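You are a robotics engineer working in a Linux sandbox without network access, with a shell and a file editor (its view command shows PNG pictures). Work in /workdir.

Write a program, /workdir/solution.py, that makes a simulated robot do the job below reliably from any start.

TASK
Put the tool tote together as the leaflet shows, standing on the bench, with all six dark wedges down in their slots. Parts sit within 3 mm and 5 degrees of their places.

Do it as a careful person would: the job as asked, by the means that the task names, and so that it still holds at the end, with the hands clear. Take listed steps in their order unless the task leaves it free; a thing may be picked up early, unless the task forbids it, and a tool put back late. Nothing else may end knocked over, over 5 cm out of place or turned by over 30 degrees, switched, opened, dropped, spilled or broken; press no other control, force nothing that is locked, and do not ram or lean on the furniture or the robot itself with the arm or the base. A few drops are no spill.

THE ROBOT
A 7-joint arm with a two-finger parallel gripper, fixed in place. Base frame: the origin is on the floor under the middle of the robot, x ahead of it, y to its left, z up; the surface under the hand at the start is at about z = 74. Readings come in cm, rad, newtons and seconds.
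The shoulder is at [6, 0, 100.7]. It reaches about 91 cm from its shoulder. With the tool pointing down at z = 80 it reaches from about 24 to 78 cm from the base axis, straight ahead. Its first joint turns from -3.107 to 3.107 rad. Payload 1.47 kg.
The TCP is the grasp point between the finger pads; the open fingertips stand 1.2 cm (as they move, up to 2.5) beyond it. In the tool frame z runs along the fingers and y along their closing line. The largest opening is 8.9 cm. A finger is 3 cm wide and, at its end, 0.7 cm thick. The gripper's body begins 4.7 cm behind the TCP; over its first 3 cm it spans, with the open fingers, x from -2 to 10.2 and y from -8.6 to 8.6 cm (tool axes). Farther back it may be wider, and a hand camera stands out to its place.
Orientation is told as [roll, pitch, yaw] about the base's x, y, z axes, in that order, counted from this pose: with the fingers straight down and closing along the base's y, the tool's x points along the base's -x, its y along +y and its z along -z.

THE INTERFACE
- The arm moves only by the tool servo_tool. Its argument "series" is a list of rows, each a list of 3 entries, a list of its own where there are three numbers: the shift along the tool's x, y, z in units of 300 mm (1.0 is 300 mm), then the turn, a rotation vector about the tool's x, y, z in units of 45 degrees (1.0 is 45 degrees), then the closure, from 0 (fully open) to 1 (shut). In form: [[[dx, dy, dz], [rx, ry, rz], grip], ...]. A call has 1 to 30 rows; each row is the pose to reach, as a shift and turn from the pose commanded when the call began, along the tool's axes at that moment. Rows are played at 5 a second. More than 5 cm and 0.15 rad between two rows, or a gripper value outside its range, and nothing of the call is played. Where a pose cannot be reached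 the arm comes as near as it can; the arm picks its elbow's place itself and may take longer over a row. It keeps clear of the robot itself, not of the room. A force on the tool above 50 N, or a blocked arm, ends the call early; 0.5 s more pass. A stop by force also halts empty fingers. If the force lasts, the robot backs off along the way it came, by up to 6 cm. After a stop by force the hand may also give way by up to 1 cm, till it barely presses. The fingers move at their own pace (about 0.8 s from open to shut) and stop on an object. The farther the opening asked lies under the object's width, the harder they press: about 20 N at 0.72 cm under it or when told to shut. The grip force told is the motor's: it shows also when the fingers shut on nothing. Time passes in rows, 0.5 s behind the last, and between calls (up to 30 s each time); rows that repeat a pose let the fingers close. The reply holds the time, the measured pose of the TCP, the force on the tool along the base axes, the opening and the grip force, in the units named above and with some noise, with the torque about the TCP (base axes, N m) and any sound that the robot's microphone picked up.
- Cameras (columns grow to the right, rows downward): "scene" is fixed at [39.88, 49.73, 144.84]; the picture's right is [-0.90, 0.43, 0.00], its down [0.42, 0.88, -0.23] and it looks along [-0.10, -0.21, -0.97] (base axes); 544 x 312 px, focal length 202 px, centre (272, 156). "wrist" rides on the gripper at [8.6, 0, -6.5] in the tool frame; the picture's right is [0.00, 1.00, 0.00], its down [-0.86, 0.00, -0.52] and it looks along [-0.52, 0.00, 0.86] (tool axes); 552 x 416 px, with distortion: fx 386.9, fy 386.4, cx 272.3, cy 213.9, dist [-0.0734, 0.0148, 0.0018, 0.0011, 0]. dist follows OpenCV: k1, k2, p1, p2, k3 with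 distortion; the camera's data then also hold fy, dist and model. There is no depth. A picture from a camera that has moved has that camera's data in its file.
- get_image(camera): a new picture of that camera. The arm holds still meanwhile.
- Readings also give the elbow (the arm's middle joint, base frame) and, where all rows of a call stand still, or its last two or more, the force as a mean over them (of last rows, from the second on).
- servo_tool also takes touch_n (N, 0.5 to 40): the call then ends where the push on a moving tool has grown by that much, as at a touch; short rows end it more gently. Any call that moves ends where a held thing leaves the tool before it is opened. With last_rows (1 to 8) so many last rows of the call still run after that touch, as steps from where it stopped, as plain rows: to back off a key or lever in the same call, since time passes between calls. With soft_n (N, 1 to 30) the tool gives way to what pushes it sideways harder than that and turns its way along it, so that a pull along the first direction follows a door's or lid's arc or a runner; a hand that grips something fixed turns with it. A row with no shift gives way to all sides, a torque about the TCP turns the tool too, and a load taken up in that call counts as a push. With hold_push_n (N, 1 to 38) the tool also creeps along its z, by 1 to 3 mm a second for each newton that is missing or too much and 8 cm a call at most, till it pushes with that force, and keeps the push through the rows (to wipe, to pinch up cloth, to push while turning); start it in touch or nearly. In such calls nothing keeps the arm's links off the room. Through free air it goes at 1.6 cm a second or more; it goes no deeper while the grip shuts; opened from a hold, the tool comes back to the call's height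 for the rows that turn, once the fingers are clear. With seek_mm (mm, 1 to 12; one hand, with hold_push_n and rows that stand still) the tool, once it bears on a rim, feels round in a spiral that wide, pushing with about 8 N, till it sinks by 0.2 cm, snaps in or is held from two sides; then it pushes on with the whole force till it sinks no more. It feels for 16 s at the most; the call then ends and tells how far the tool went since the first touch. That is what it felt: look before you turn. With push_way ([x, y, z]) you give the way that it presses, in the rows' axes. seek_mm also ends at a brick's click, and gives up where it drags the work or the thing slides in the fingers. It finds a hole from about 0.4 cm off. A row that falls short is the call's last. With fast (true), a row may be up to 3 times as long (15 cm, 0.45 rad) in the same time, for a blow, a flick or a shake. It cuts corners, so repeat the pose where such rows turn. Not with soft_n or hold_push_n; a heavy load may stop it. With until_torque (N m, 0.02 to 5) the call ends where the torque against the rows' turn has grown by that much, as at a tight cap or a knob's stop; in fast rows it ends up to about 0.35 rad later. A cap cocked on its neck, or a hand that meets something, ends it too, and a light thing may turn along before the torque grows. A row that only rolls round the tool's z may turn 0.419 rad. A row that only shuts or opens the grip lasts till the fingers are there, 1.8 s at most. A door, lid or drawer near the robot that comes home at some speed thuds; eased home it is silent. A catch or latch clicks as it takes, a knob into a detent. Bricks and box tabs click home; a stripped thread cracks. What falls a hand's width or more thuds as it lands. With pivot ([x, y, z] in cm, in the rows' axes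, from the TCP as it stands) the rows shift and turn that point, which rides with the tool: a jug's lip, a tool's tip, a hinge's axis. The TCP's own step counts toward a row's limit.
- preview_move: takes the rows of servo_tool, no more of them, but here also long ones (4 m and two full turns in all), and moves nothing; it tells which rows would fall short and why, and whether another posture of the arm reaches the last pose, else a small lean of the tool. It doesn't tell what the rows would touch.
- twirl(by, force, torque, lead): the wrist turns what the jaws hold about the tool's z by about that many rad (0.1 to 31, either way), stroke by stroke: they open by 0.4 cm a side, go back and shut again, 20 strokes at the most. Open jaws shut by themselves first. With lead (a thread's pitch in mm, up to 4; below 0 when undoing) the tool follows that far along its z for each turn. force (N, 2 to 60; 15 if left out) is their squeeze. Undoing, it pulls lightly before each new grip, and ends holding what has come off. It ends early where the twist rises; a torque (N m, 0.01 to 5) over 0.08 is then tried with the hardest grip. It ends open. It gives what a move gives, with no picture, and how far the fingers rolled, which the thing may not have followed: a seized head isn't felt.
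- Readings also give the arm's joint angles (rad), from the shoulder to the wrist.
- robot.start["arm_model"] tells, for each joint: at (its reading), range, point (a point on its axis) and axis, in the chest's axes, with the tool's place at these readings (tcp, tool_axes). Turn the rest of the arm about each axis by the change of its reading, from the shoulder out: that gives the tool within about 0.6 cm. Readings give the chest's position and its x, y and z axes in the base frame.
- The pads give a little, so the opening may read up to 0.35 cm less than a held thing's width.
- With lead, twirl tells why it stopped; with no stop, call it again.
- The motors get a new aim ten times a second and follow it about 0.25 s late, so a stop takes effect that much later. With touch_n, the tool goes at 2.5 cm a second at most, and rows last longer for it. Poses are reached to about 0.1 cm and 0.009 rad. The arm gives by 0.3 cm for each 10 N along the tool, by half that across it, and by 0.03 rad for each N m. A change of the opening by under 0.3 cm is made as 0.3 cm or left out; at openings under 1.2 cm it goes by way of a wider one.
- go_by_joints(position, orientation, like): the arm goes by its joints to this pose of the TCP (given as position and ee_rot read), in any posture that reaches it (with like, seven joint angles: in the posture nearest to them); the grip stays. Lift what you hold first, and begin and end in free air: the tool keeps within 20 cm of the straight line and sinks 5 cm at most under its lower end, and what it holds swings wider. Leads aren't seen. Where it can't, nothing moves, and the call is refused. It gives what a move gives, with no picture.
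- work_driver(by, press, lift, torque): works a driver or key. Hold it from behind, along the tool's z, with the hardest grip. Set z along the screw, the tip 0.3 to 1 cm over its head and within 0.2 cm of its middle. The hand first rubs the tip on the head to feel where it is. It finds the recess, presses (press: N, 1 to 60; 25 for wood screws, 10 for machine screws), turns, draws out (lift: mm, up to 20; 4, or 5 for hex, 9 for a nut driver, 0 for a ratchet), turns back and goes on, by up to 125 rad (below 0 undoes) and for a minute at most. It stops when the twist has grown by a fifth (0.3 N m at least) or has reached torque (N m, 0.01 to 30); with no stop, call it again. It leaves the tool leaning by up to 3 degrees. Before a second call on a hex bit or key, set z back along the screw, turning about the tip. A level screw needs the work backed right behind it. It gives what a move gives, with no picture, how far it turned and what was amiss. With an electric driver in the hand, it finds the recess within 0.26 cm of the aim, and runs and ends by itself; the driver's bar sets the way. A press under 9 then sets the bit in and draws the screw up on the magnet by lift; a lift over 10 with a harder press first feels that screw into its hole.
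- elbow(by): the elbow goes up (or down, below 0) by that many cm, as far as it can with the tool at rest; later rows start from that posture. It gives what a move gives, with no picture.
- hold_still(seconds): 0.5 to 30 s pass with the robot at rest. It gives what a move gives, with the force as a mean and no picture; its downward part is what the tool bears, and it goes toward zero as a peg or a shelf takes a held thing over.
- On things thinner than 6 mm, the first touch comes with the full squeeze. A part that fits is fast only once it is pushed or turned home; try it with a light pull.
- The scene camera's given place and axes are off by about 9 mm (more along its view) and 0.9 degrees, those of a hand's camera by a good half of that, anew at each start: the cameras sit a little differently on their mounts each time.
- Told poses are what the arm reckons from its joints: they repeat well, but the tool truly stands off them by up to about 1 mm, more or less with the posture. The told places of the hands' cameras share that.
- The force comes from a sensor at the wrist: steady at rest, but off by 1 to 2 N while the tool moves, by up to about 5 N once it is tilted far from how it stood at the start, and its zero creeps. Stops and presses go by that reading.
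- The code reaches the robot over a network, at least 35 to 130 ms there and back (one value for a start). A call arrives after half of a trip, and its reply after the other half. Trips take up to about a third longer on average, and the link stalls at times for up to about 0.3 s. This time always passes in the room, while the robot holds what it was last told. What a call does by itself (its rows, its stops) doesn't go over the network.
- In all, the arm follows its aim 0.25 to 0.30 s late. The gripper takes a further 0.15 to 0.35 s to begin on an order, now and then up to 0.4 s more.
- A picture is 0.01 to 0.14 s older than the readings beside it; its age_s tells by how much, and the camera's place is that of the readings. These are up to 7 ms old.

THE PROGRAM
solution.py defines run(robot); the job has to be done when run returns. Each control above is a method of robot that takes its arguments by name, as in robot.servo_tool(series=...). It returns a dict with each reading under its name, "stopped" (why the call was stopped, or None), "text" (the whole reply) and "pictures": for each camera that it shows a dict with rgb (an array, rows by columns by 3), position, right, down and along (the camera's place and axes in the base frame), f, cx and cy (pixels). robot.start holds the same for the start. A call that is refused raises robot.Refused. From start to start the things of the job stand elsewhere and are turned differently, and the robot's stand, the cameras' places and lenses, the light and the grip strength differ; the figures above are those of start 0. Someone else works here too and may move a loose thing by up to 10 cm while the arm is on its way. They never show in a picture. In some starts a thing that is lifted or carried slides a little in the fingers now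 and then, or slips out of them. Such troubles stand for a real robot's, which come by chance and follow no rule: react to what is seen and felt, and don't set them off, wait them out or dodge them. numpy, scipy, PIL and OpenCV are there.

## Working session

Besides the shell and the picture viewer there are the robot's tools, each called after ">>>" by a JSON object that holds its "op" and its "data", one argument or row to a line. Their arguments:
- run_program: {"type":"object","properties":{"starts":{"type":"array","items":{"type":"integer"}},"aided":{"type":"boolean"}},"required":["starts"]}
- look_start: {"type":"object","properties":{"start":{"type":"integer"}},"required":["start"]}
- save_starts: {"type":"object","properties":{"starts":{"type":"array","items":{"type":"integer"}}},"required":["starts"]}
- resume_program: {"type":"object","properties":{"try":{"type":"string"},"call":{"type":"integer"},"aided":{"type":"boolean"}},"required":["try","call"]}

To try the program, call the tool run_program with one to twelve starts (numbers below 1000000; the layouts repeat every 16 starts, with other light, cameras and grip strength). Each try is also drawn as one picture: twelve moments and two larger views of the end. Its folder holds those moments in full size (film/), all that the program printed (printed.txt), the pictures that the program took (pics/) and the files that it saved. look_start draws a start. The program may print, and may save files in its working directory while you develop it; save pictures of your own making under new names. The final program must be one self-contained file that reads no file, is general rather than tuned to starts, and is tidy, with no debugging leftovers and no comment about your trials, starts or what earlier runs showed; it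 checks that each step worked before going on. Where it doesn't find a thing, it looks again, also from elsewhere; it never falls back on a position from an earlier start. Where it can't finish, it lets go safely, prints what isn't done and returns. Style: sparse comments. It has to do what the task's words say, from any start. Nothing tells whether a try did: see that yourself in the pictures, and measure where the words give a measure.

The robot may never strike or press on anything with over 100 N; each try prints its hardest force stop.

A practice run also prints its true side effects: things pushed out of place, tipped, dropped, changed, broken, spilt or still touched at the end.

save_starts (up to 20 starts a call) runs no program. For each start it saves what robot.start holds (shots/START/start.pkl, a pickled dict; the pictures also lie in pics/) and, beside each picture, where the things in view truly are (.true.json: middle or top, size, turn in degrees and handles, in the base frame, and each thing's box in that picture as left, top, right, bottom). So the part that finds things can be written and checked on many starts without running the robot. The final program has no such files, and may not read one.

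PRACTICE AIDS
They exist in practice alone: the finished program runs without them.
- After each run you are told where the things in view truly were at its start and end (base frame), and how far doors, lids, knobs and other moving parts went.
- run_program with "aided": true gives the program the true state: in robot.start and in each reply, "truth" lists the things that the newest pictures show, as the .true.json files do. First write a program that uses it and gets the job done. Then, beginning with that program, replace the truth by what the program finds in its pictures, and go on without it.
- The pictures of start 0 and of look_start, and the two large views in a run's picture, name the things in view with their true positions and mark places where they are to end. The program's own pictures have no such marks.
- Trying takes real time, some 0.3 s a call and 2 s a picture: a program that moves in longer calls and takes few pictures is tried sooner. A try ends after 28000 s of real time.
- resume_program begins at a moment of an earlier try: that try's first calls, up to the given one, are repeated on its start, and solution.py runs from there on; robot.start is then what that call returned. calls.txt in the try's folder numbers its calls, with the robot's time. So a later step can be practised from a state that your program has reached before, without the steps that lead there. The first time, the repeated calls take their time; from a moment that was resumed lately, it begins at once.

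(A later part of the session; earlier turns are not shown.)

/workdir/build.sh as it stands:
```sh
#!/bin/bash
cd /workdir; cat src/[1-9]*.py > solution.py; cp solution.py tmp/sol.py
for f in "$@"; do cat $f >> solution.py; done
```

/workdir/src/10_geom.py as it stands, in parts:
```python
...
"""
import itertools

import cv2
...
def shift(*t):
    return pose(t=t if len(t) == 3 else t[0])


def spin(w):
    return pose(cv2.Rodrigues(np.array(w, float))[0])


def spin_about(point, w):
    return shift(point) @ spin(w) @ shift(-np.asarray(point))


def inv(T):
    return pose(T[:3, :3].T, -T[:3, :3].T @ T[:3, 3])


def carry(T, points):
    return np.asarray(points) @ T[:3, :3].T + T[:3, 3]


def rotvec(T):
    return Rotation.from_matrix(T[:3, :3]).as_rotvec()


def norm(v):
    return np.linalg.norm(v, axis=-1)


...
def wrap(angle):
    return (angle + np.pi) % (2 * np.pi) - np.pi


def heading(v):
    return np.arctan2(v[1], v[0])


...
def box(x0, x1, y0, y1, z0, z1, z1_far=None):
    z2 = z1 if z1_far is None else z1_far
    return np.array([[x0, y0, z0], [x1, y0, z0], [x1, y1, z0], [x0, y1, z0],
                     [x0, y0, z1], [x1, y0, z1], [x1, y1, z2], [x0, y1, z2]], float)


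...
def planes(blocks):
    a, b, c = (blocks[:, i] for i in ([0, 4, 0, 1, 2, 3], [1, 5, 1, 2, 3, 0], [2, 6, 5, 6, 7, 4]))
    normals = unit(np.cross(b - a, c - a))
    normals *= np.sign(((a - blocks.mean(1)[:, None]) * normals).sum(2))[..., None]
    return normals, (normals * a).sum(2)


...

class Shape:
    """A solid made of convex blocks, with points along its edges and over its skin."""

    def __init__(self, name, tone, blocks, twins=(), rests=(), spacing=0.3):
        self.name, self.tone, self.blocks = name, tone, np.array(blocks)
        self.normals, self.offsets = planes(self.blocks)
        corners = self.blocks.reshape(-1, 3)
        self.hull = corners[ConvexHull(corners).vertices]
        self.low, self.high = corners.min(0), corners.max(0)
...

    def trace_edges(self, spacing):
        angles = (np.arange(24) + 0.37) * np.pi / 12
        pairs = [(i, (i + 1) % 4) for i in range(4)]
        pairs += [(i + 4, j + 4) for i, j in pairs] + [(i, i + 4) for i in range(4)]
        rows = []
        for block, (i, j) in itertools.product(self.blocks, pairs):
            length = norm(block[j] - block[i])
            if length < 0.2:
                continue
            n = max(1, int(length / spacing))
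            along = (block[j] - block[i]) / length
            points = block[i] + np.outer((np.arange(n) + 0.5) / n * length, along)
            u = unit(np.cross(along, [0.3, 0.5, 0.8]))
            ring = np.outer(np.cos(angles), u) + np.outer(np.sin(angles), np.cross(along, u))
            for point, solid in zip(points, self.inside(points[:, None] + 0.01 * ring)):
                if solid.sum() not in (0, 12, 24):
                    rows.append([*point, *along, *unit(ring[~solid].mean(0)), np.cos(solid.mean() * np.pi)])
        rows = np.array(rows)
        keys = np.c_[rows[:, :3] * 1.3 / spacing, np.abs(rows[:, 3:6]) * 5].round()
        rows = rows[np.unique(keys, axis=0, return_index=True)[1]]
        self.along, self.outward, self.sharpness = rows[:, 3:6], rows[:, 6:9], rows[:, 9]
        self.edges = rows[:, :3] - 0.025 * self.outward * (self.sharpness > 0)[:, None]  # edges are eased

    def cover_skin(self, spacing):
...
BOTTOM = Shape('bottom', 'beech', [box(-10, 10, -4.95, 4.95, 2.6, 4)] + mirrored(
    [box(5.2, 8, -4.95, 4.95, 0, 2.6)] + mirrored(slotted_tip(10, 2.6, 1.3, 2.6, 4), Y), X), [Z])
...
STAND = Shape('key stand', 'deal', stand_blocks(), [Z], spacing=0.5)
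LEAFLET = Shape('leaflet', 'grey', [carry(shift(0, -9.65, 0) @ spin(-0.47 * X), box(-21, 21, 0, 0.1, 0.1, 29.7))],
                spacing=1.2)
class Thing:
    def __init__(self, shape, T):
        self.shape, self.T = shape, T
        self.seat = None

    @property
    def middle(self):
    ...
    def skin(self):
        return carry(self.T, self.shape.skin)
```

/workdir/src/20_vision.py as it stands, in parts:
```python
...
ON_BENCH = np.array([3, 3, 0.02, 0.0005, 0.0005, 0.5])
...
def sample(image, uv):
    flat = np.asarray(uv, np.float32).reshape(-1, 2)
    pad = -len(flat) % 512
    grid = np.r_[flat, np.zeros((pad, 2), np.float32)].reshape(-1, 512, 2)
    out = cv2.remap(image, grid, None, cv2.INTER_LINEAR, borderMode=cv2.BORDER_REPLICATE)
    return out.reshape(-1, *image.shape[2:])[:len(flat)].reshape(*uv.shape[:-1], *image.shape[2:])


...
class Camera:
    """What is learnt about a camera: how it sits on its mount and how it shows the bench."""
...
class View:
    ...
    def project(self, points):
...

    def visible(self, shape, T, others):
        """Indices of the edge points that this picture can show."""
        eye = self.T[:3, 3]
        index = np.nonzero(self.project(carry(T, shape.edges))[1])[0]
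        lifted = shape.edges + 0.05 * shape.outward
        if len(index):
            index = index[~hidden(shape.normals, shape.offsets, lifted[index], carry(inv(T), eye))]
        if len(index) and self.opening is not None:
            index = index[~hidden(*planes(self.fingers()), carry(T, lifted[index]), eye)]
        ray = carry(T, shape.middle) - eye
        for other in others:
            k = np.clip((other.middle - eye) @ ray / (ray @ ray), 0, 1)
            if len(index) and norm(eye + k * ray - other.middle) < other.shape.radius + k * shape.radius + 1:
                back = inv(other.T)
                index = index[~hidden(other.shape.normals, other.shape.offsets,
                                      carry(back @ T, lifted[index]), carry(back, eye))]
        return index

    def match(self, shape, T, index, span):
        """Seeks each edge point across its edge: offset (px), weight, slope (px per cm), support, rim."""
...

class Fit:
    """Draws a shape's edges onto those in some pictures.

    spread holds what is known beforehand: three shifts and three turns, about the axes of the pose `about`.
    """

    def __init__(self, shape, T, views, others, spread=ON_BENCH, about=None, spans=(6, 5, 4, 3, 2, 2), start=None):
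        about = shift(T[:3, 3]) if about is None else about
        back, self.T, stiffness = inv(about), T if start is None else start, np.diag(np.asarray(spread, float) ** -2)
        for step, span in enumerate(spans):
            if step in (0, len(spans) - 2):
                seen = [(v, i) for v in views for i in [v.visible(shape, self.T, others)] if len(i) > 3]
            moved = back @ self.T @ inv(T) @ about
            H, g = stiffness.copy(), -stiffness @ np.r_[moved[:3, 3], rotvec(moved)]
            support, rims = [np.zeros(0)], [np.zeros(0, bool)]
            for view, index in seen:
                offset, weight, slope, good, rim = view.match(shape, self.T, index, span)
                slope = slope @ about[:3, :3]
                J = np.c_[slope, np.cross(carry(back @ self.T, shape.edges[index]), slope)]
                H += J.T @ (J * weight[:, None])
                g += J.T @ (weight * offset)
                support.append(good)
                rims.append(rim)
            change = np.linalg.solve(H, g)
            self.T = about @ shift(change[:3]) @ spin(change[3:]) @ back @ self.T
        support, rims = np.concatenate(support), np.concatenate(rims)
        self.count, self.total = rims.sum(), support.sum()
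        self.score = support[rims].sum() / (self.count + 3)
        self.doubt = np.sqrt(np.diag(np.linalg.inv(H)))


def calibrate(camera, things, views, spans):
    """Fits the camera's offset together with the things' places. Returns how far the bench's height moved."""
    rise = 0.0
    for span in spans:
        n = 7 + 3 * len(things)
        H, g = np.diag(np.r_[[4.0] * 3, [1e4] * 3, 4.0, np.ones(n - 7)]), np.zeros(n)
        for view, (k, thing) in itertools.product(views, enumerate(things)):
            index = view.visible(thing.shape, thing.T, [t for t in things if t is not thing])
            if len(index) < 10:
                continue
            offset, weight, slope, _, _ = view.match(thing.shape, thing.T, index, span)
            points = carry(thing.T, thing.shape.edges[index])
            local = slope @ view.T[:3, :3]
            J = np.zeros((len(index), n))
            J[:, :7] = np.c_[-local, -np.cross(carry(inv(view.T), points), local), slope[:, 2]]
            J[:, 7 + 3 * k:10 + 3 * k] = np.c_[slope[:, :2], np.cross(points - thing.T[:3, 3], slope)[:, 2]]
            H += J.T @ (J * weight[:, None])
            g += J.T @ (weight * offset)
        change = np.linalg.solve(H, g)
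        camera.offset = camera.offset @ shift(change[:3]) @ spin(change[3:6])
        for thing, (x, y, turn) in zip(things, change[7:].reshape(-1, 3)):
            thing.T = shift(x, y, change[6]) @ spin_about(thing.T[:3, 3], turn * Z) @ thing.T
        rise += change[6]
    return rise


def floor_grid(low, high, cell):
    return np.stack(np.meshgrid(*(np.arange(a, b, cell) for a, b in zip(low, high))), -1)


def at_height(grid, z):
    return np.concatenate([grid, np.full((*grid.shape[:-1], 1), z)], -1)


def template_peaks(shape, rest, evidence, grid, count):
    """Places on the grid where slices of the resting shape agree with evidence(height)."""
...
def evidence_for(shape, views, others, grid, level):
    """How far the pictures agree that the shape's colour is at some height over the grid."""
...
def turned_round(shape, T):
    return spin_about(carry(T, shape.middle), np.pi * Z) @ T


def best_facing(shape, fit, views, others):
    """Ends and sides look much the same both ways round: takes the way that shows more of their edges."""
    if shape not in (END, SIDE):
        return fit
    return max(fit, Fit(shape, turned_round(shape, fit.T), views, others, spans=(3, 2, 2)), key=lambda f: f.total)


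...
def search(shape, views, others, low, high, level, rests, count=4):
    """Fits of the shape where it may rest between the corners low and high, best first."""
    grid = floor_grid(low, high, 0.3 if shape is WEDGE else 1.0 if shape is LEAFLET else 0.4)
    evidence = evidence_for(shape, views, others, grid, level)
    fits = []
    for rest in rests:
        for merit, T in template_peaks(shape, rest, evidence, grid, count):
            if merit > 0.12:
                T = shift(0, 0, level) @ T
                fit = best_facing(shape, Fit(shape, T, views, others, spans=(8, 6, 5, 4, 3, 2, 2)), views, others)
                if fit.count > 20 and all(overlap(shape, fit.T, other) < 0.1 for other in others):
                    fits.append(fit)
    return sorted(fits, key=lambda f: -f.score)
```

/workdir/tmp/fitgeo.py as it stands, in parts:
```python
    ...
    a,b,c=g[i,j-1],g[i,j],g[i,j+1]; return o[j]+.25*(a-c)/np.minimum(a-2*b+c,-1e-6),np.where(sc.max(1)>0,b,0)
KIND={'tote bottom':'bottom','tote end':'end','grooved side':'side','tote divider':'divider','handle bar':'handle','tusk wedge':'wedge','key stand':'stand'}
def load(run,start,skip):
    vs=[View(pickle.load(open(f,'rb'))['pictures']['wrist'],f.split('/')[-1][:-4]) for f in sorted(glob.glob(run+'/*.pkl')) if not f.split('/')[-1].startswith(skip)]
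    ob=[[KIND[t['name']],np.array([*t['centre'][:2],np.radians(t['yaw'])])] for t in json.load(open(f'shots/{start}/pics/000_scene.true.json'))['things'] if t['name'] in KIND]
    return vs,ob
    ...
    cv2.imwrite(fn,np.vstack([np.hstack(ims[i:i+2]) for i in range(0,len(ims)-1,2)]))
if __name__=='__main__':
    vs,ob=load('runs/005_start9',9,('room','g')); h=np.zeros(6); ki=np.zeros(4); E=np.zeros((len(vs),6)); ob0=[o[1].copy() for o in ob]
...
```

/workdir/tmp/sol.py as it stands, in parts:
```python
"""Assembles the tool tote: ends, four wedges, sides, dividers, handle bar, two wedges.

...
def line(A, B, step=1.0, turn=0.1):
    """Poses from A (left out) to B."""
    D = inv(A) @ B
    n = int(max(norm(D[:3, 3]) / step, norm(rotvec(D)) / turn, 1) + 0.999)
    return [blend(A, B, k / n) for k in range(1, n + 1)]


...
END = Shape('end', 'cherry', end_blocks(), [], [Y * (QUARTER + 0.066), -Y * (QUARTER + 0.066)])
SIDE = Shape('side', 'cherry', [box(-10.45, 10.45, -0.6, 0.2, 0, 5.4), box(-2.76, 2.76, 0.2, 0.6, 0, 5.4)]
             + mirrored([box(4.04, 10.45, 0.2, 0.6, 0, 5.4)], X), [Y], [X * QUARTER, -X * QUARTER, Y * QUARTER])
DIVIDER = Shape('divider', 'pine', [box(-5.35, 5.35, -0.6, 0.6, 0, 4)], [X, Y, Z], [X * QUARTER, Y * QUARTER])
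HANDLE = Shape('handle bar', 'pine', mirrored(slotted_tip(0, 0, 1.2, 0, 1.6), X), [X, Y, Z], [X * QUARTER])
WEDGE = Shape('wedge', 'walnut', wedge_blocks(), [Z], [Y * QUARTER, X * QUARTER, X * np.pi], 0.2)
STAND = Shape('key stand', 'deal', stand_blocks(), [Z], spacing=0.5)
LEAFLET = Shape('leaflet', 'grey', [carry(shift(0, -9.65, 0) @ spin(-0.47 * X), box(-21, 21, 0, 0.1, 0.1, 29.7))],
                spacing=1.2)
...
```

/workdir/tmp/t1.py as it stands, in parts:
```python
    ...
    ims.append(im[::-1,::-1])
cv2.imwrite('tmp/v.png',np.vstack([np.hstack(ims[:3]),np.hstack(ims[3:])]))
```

```bash
cd /workdir
python3 - <<'E'
import re
s=open('src/10_geom.py').read()
old=s[s.index('class Shape:'):s.index('    def trace_edges')]
new='''class Solid:
    """A body made of convex blocks."""

    def __init__(self, blocks):
        self.blocks = np.array(blocks)
        self.normals, self.offsets = planes(self.blocks)
        self.skin = self.blocks.reshape(-1, 3)
        self.hull = self.skin[ConvexHull(self.skin).vertices]
        self.low, self.high = self.skin.min(0), self.skin.max(0)
        self.middle, self.radius = (self.low + self.high) / 2, norm(self.high - self.low) / 2

    def distance(self, points):
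        heights = (points @ self.normals.reshape(-1, 3).T).reshape(*points.shape[:-1], -1, 6)
        return (heights - self.offsets).max(-1).min(-1)

    def inside(self, points):
        return self.distance(points) < 1e-6

    def gap(self, other, T, most=4.0):
        """How far it is to another solid that stands at T in this one's frame."""
        if norm(carry(T, other.middle) - self.middle) > self.radius + other.radius + most:
            return most
        for solid, points in ((self, carry(T, other.skin)), (other, carry(inv(T), self.skin))):
            points = points[((points > solid.low - most) & (points < solid.high + most)).all(1)]
            if len(points) and most > 0:
                most = min(most, solid.distance(points).min())
        return most


class Shape(Solid):
    """A kind of thing, with points along its edges and over its skin.

    twins are the half turns that leave it the same, rests the ways it can lie on a bench.
    """

    def __init__(self, name, tone, blocks, twins=(), rests=(), spacing=0.3):
        super().__init__(blocks)
        self.name, self.tone = name, tone
        self.twins = [np.eye(4)] + [spin_about(self.middle, np.pi * axis) for axis in twins]
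        self.rests = [self.set_down(spin(w)) for w in [(0, 0, 0), *rests]]
        self.trace_edges(spacing)
        self.cover_skin(max(0.8, spacing))

    def set_down(self, T):
        x, y, _ = carry(T, self.middle)
        return shift(-x, -y, -carry(T, self.hull)[:, 2].min()) @ T

'''
s=s.replace(old,new)
s=s.replace("carry(shift(0, -9.65, 0) @ spin(-0.47 * X), box(-21, 21, 0, 0.1, 0.1, 29.7))","carry(shift(0, -9.75, 0.3) @ spin(-0.524 * X), box(-21, 21, 0, 0.1, 0.1, 30))")
s=s.replace("import itertools\n","import functools\nimport itertools\n")
s=s.replace('''    def __init__(self, shape, T):
        self.shape, self.T = shape, T
        self.seat = None
''','''    def __init__(self, shape, T):
        self.shape, self.T = shape, T
        self.seat = None
        self.lost = False
''')
open('src/10_geom.py','w').write(s)

s=open('src/20_vision.py').read()
old=s[s.index('class Fit:'):s.index('def calibrate')]
new='''class Fit:
    """Draws the edges of things that move as one onto those in some pictures.

    spread holds what is known beforehand: three shifts and three turns, about the axes of the pose `about`.
    """

    def __init__(self, things, views, others, spread=ON_BENCH, about=None, spans=(6, 5, 4, 3, 2, 2), move=np.eye(4)):
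        about = shift(things[0].T[:3, 3]) if about is None else about
        others = [other for other in others if other not in things]
        back, stiffness = inv(about), np.diag(np.asarray(spread, float) ** -2)
        for step, span in enumerate(spans):
            if step in (0, len(spans) - 2):
                group = [Thing(thing.shape, move @ thing.T) for thing in things]
                seen = [(view, thing, view.visible(moved, others + group))
                        for view in views for thing, moved in zip(things, group)]
            so_far = back @ move @ about
            H, g = stiffness.copy(), -stiffness @ np.r_[so_far[:3, 3], rotvec(so_far)]
            support, rims = [np.zeros(0)], [np.zeros(0, bool)]
            for view, thing, index in seen:
                if len(index) > 3:
                    offset, weight, slope, good, rim = view.match(thing.shape, move @ thing.T, index, span)
                    slope = slope @ about[:3, :3]
                    J = np.c_[slope, np.cross(carry(back @ move @ thing.T, thing.shape.edges[index]), slope)]
                    H += J.T @ (J * weight[:, None])
                    g += J.T @ (weight * offset)
                    support.append(good)
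                    rims.append(rim)
            change = np.linalg.solve(H, g)
            move = about @ shift(change[:3]) @ spin(change[3:]) @ back @ move
        support, rims = np.concatenate(support), np.concatenate(rims)
        self.move, self.T = move, move @ things[0].T
        self.count, self.total = rims.sum(), support.sum()
        self.score = support[rims].sum() / (self.count + 3)
        self.doubt = np.sqrt(np.diag(np.linalg.inv(H)))


'''
s=s.replace(old,new)
s=s.replace('''    def visible(self, shape, T, others):
        """Indices of the edge points that this picture can show."""
        eye = self.T[:3, 3]
''','''    def visible(self, thing, others):
        """Indices of the edge points that this picture can show."""
        shape, T, eye = thing.shape, thing.T, self.T[:3, 3]
''')
s=s.replace("            if len(index) and norm(eye + k * ray - other.middle) < other.shape.radius + k * shape.radius + 1:","            near = norm(eye + k * ray - other.middle) < other.shape.radius + k * shape.radius + 1\n            if len(index) and near and other is not thing:")
s=s.replace("view.visible(thing.shape, thing.T, [t for t in things if t is not thing])","view.visible(thing, things)")
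s=s.replace("Fit(shape, turned_round(shape, fit.T), views, others, spans=(3, 2, 2))","Fit([Thing(shape, turned_round(shape, fit.T))], views, others, spans=(3, 2, 2))")
s=s.replace("    return max(fit, Fit([Thing(shape, turned_round(shape, fit.T))], views, others, spans=(3, 2, 2)), key=lambda f: f.total)","    other_way = Fit([Thing(shape, turned_round(shape, fit.T))], views, others, spans=(3, 2, 2))\n    return max(fit, other_way, key=lambda f: f.total)")
s=s.replace('''                T = shift(0, 0, level) @ T
                fit = best_facing(shape, Fit(shape, T, views, others, spans=(8, 6, 5, 4, 3, 2, 2)), views, others)
''','''                fit = Fit([Thing(shape, shift(0, 0, level) @ T)], views, others, spans=(8, 6, 5, 4, 3, 2, 2))
                fit = best_facing(shape, fit, views, others)
''')
s=s.replace('''def calibrate(''','''def bench_colour(colours):
    """The commonest warm colour among these."""
    colours = colours[(colours[:, 0] > -0.05) & (colours[:, 1] > 0.02)]
    colours = colours[::max(1, len(colours) // 1500)] / [0.015, 0.02, 0.25]
    near = norm(colours[:, None] - colours) < 1.5
    return np.float32(np.median(colours[near[near.sum(1).argmax()]], 0) * [0.015, 0.02, 0.25])


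def calibrate(''')
open('src/20_vision.py','w').write(s)
E
./build.sh; cat > tmp/t2.py <<'E'
from sol import *
import pickle,json,time,sys
ims=[]
for s in list(range(16))+list(range(100,120)):
    st=pickle.load(open(f'shots/{s}/start.pkl','rb')); th=json.load(open(f'shots/{s}/pics/000_scene.true.json'))['things']
    b=[t for t in th if t['name']=='tote bottom'][0]
    t=time.time(); cam=Camera(); v=View(st['pictures']['scene'],cam)
    grid=floor_grid((15,-50),(85,80),0.7); r=norm(grid-[6,0])
    uv,ok=v.project(at_height(grid,74)); ok&=(r>32)&(r<75)
    cam.bench=bench_colour(sample(v.colour,uv)[ok])
    ev=evidence_for(BOTTOM,[v],[],grid,74)
    pk=template_peaks(BOTTOM,BOTTOM.rests[0],lambda z:ev(z)*((r>25)&(r<85)).astype(np.float32),grid,2)
    T=pk[0][1]
    print(s,cam.bench.round(3),'%.2f %.2f'%(pk[0][0],pk[1][0]),(T[:2,3]-b['centre'][:2]).round(1),np.round(np.degrees(wrap(2*(heading(T[:,0])-np.radians(b['yaw'])))/2)),'%.1fs'%(time.time()-t))
E
cd tmp && cp -r /dev/null /dev/null 2>/dev/null; cd /workdir && PYTHONPATH=tmp python3 tmp/t2.py
```

```text
Traceback (most recent call last):
  File "/workdir/tmp/t2.py", line 1, in <module>
    from sol import *
  File "/workdir/tmp/sol.py", line 8, in <module>
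    import cv2
ModuleNotFoundError: No module named 'cv2'
```

```bash
cd /workdir && python3 tmp/t2.py
```

```text
0 [0.086 0.129 5.181] 0.50 0.42 [-0.9 -0.7] 0.0 0.7s
1 [0.104 0.149 4.909] 0.53 0.46 [-0.6  1.2] 2.0 0.5s
2 [0.093 0.154 5.071] 0.54 0.48 [-1.2  0.1] 1.0 0.5s
3 [0.028 0.073 5.017] 0.56 0.46 [-1.8 -0.6] 1.0 0.5s
4 [0.082 0.121 5.062] 0.54 0.47 [-0.1  0.9] -1.0 0.6s
5 [0.08  0.126 5.017] 0.53 0.47 [-0.9 -1.3] -1.0 0.6s
6 [0.034 0.085 4.739] 0.55 0.47 [-0.   0.3] -2.0 0.6s
7 [0.063 0.093 4.944] 0.54 0.45 [-0.7  0.1] -1.0 0.6s
8 [0.124 0.162 4.878] 0.53 0.44 [ 1.8 -0.2] 0.0 0.5s
9 [0.081 0.131 4.976] 0.48 0.41 [-0.3  1.2] 1.0 0.7s
10 [0.088 0.152 5.092] 0.52 0.44 [-0.4 -2.1] -1.0 0.6s
11 [0.091 0.114 5.012] 0.53 0.42 [-1.3  2.3] 2.0 0.6s
12 [0.069 0.093 4.994] 0.54 0.45 [0.2 1.1] -1.0 0.5s
13 [0.084 0.139 5.157] 0.39 0.36 [-0.6 -0.7] 0.0 0.7s
14 [0.081 0.133 5.04 ] 0.54 0.46 [-1.   1.7] 2.0 0.5s
15 [-0.027  0.046  5.063] 0.53 0.44 [ 1.1 -2.6] 1.0 0.5s
100 [0.034 0.118 5.042] 0.55 0.43 [-0.1  0.2] -1.0 0.5s
101 [0.092 0.12  5.15 ] 0.55 0.45 [ 0.5 -1.3] -1.0 0.6s
102 [-0.013  0.101  5.042] 0.55 0.48 [ 0.7 -0.4] 2.0 0.6s
103 [0.099 0.123 4.96 ] 0.48 0.45 [ 1.4 -1.3] -1.0 0.5s
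104 [0.091 0.153 5.124] 0.51 0.43 [-1.   0.5] 0.0 0.5s
105 [0.089 0.164 5.04 ] 0.48 0.39 [-0.3 -2.3] 1.0 0.7s
106 [0.042 0.124 5.008] 0.55 0.46 [-1.1  0. ] -1.0 0.6s
107 [0.059 0.121 4.98 ] 0.55 0.46 [0.1 0.2] -2.0 0.5s
108 [0.05  0.109 5.057] 0.55 0.47 [0.2 1.1] -1.0 0.5s
109 [0.047 0.113 5.019] 0.53 0.45 [-2.  -0.6] 0.0 0.6s
110 [0.078 0.147 5.049] 0.53 0.45 [-0.3  1. ] 2.0 0.5s
111 [0.075 0.098 5.049] 0.55 0.47 [-0.3 -1.2] 1.0 0.5s
112 [0.051 0.127 4.961] 0.56 0.44 [-2.3  1.4] 0.0 0.5s
113 [0.087 0.119 5.141] 0.43 0.36 [ 0.1 -0.9] 2.0 0.5s
114 [0.097 0.138 5.124] 0.55 0.44 [0.9 0.1] 1.0 0.6s
115 [0.122 0.156 5.004] 0.54 0.47 [-1.8  0.8] 1.0 0.5s
116 [0.103 0.146 5.158] 0.51 0.40 [-0.1 -1.2] -1.0 0.4s
117 [0.021 0.101 5.003] 0.53 0.46 [-1.6  0.8] -1.0 0.5s
118 [0.067 0.123 5.228] 0.27 0.25 [21.7 -1.8] -2.0 0.7s
119 [0.161 0.197 5.073] 0.51 0.47 [ 0.7 -2. ] -1.0 0.5s
```

```bash
cd /workdir && python3 - <<'E'
import json,numpy as np
for s in range(16):
    th=json.load(open(f'shots/{s}/pics/000_scene.true.json'))['things']
    out=[]
    for t in th:
        p=np.array(t['centre'][:2])-[6,0]; r=np.linalg.norm(p); az=np.degrees(np.arctan2(p[1],p[0]))
        if r>67 and t['name']!='leaflet': out.append('%s r%.0f az%.0f rel%.0f'%(t['name'].split()[-1],r,az,(t['yaw']-az+90)%180-90))
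    print(s,out)
E
cat > tmp/lay.py <<'E'
from sol import *
import json
KIND={'tote bottom':BOTTOM,'tote end':END,'grooved side':SIDE,'tote divider':DIVIDER,'handle bar':HANDLE,'tusk wedge':WEDGE,'key stand':STAND,'leaflet':LEAFLET}
def layout(s):
    best=max((json.load(open(f'shots/{k}/pics/000_scene.true.json'))['things'] for k in [s]+[k for k in range(100,120) if k%16==s]),key=len)
    return [Thing(KIND[t['name']],shift(*t['centre'][:2],74)@spin(np.radians(t['yaw'])*Z)) for t in best]
if __name__=='__main__':
    ims=[]
    for s in range(16):
        im=np.full((480,480,3),255,np.uint8); f=lambda p:np.c_[340-p[:,1]*3.8-(100 if s in(6,9) else 0),440-p[:,0]*4*.95].round().astype(np.int32)
        for r in (30,72): cv2.circle(im,tuple(f(np.array([[6,0.]]))[0]),int(r*3.8),(200,200,200),1)
        for t in layout(s):
            c={'beech':(100,170,230),'cherry':(40,60,170),'pine':(60,200,200),'walnut':(0,0,0),'deal':(0,160,0),'grey':(220,220,220)}[t.shape.tone]
            for b in carry(t.T,t.shape.blocks): cv2.fillConvexPoly(im,cv2.convexHull(f(b)),c)
            if t.shape in(END,SIDE): cv2.line(im,*map(tuple,f(carry(t.T,[[0,0,0],[3,0,0] if t.shape is END else [0,3,0]]))),(255,0,0),1)
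        cv2.putText(im,str(s),(5,25),0,.8,(0,0,0),2); ims.append(im)
    cv2.imwrite('tmp/v.png',np.vstack([np.hstack(ims[i:i+4]) for i in range(0,16,4)]))
E
python3 tmp/lay.py
```

```text
0 ['end r68 az63 rel74', 'end r73 az24 rel-69', 'side r70 az69 rel-27', 'divider r68 az45 rel-87', 'divider r69 az7 rel26']
1 ['end r67 az55 rel79', 'end r76 az17 rel-60', 'side r71 az7 rel35', 'divider r80 az4 rel44', 'bar r71 az20 rel24', 'wedge r76 az38 rel5', 'wedge r69 az47 rel-3', 'wedge r71 az33 rel-45']
2 ['end r68 az68 rel54', 'side r73 az75 rel-29', 'side r70 az19 rel41', 'divider r72 az4 rel51', 'wedge r67 az73 rel54', 'wedge r70 az34 rel85']
3 ['side r71 az15 rel47']
4 ['side r70 az15 rel28']
5 ['side r71 az13 rel31']
6 ['divider r73 az-26 rel61']
7 ['end r71 az26 rel-67', 'side r73 az72 rel-28', 'side r73 az21 rel36']
8 ['end r70 az18 rel-63', 'side r68 az11 rel32', 'wedge r68 az7 rel66']
9 []
10 ['side r75 az73 rel-40', 'divider r82 az19 rel58', 'wedge r69 az63 rel-27']
11 ['divider r73 az7 rel-72']
12 ['divider r68 az2 rel-2']
13 ['divider r74 az9 rel-17']
14 []
15 ['end r69 az67 rel72', 'divider r83 az70 rel-73', 'divider r78 az18 rel47']
```

View /workdir/tmp/v.png

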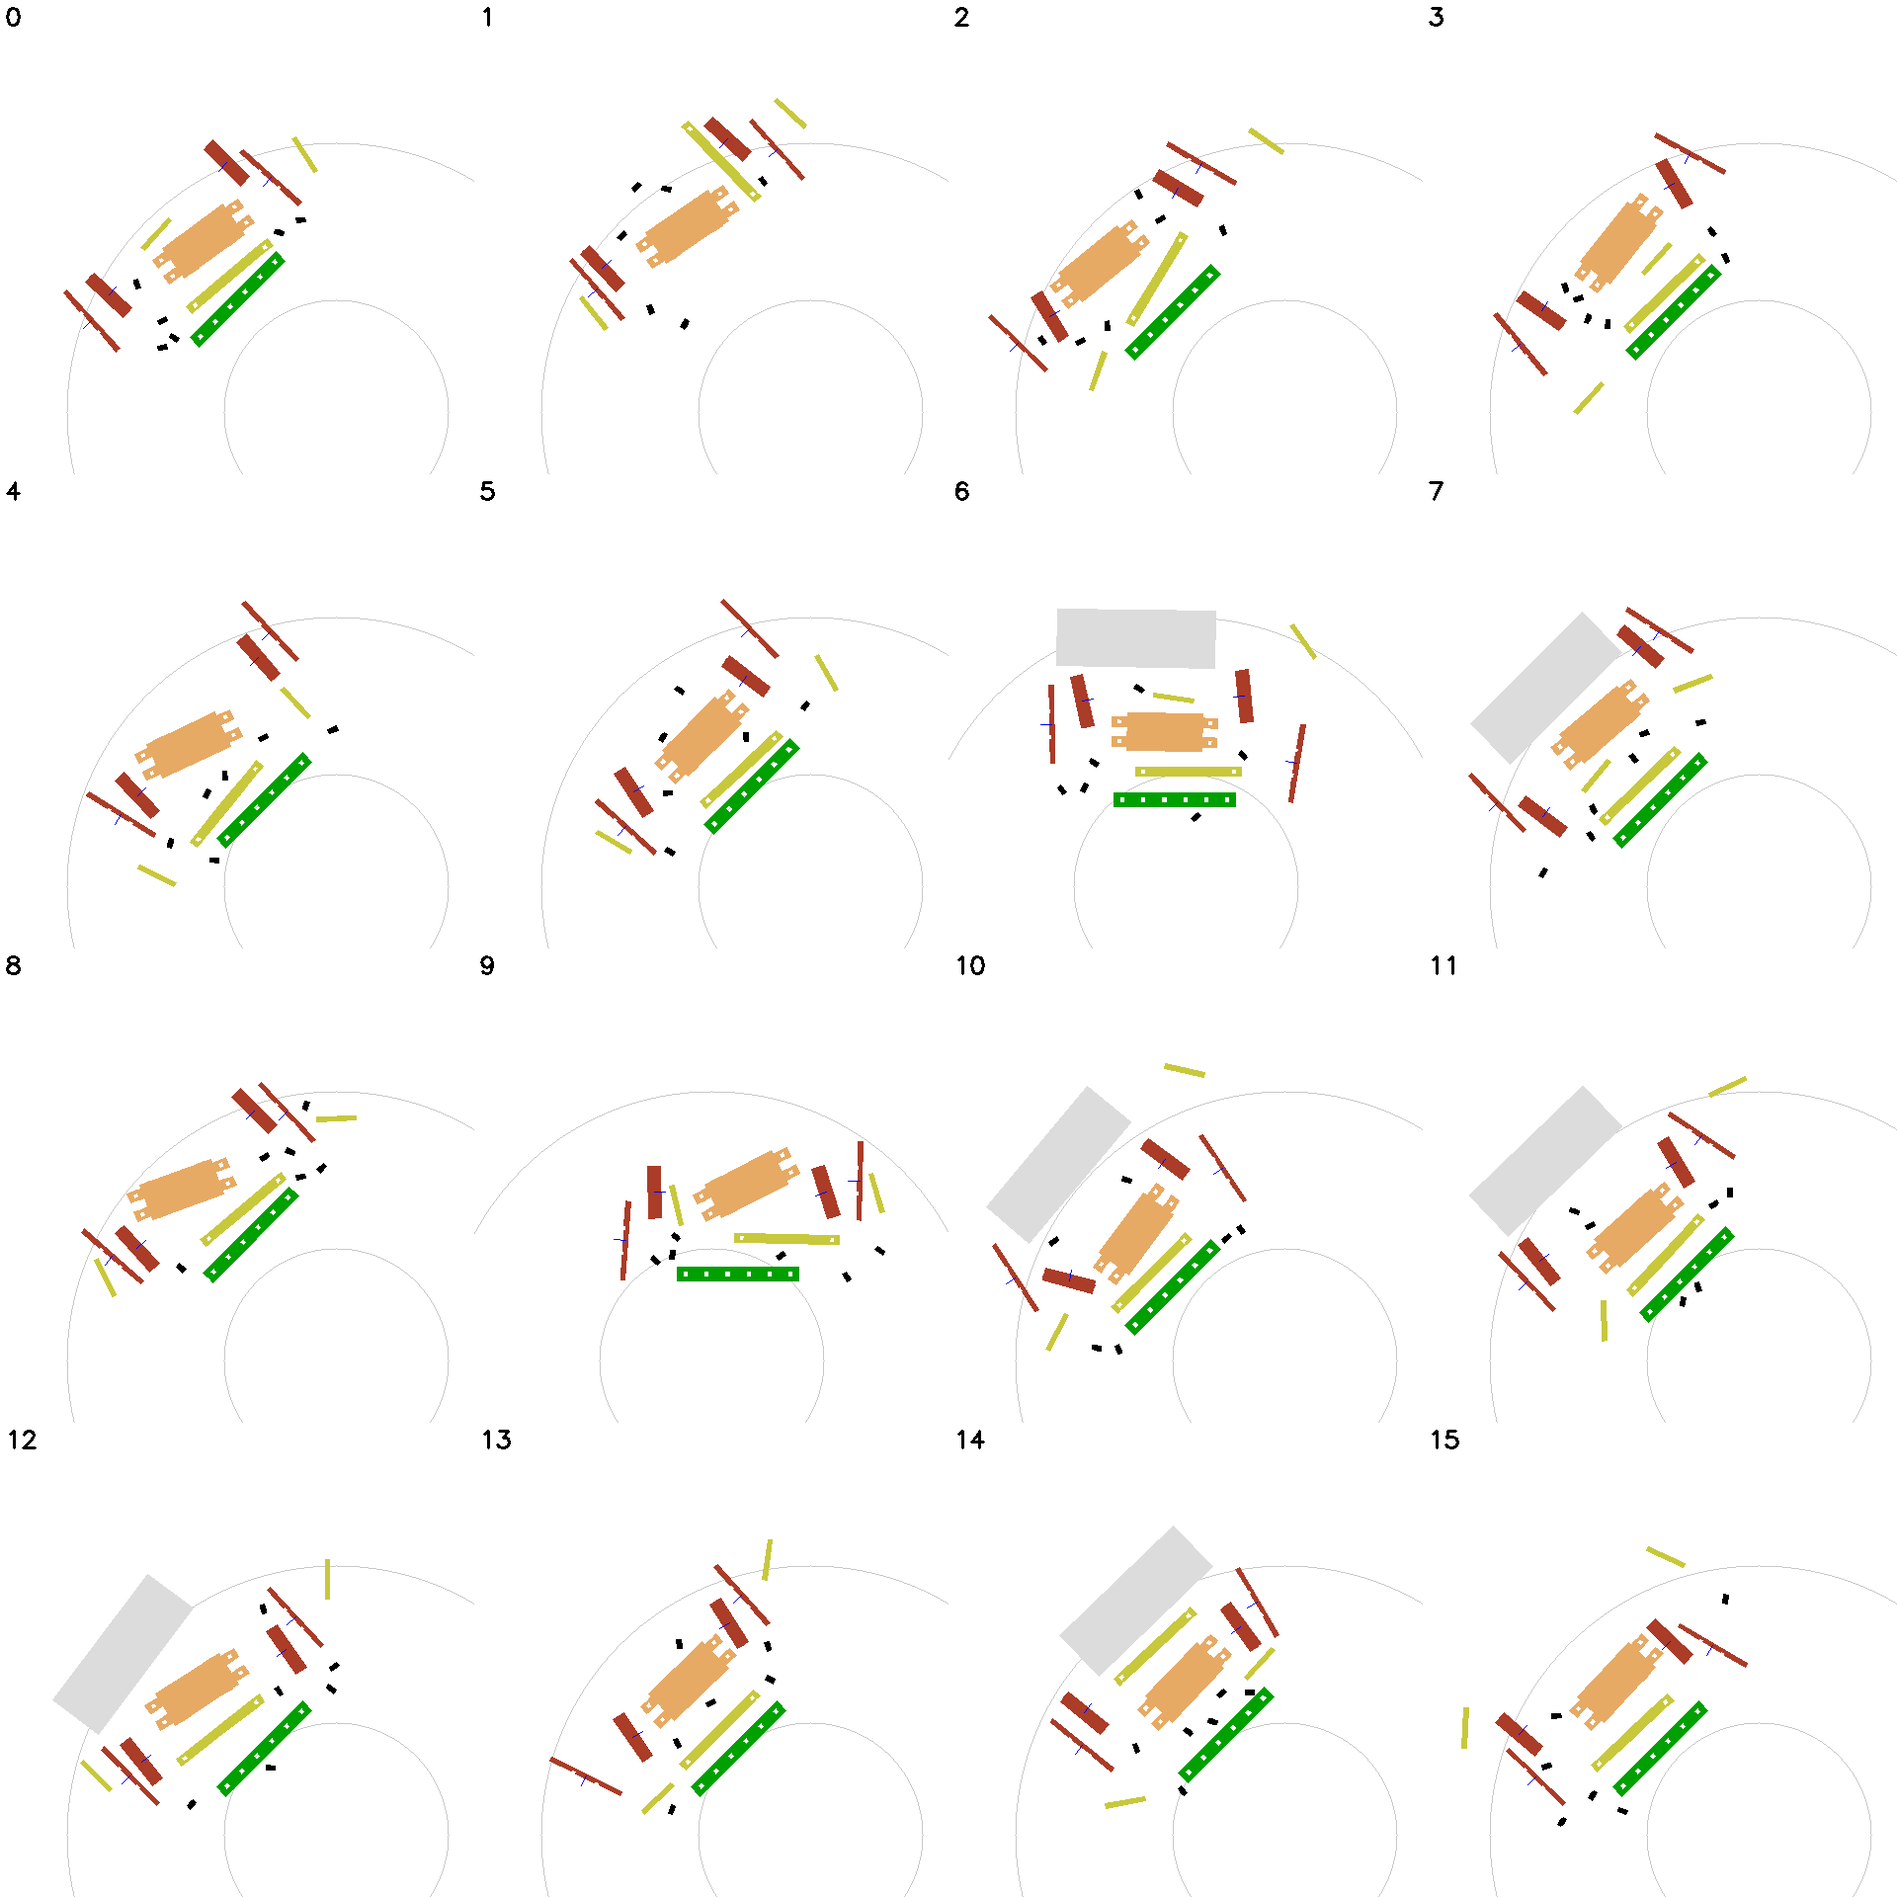

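```bash
cd /workdir && python3 - <<'E'
import pickle,cv2,numpy as np
ims=[cv2.resize(pickle.load(open(f'shots/{s}/start.pkl','rb'))['pictures']['scene']['rgb'][...,::-1],None,fx=1.6,fy=1.6,interpolation=cv2.INTER_CUBIC) for s in (9,6,2,15,12,5)]
cv2.imwrite('tmp/v.png',np.vstack([np.hstack(ims[i:i+2]) for i in (0,2,4)]))
E
```

```text
(no output)
```

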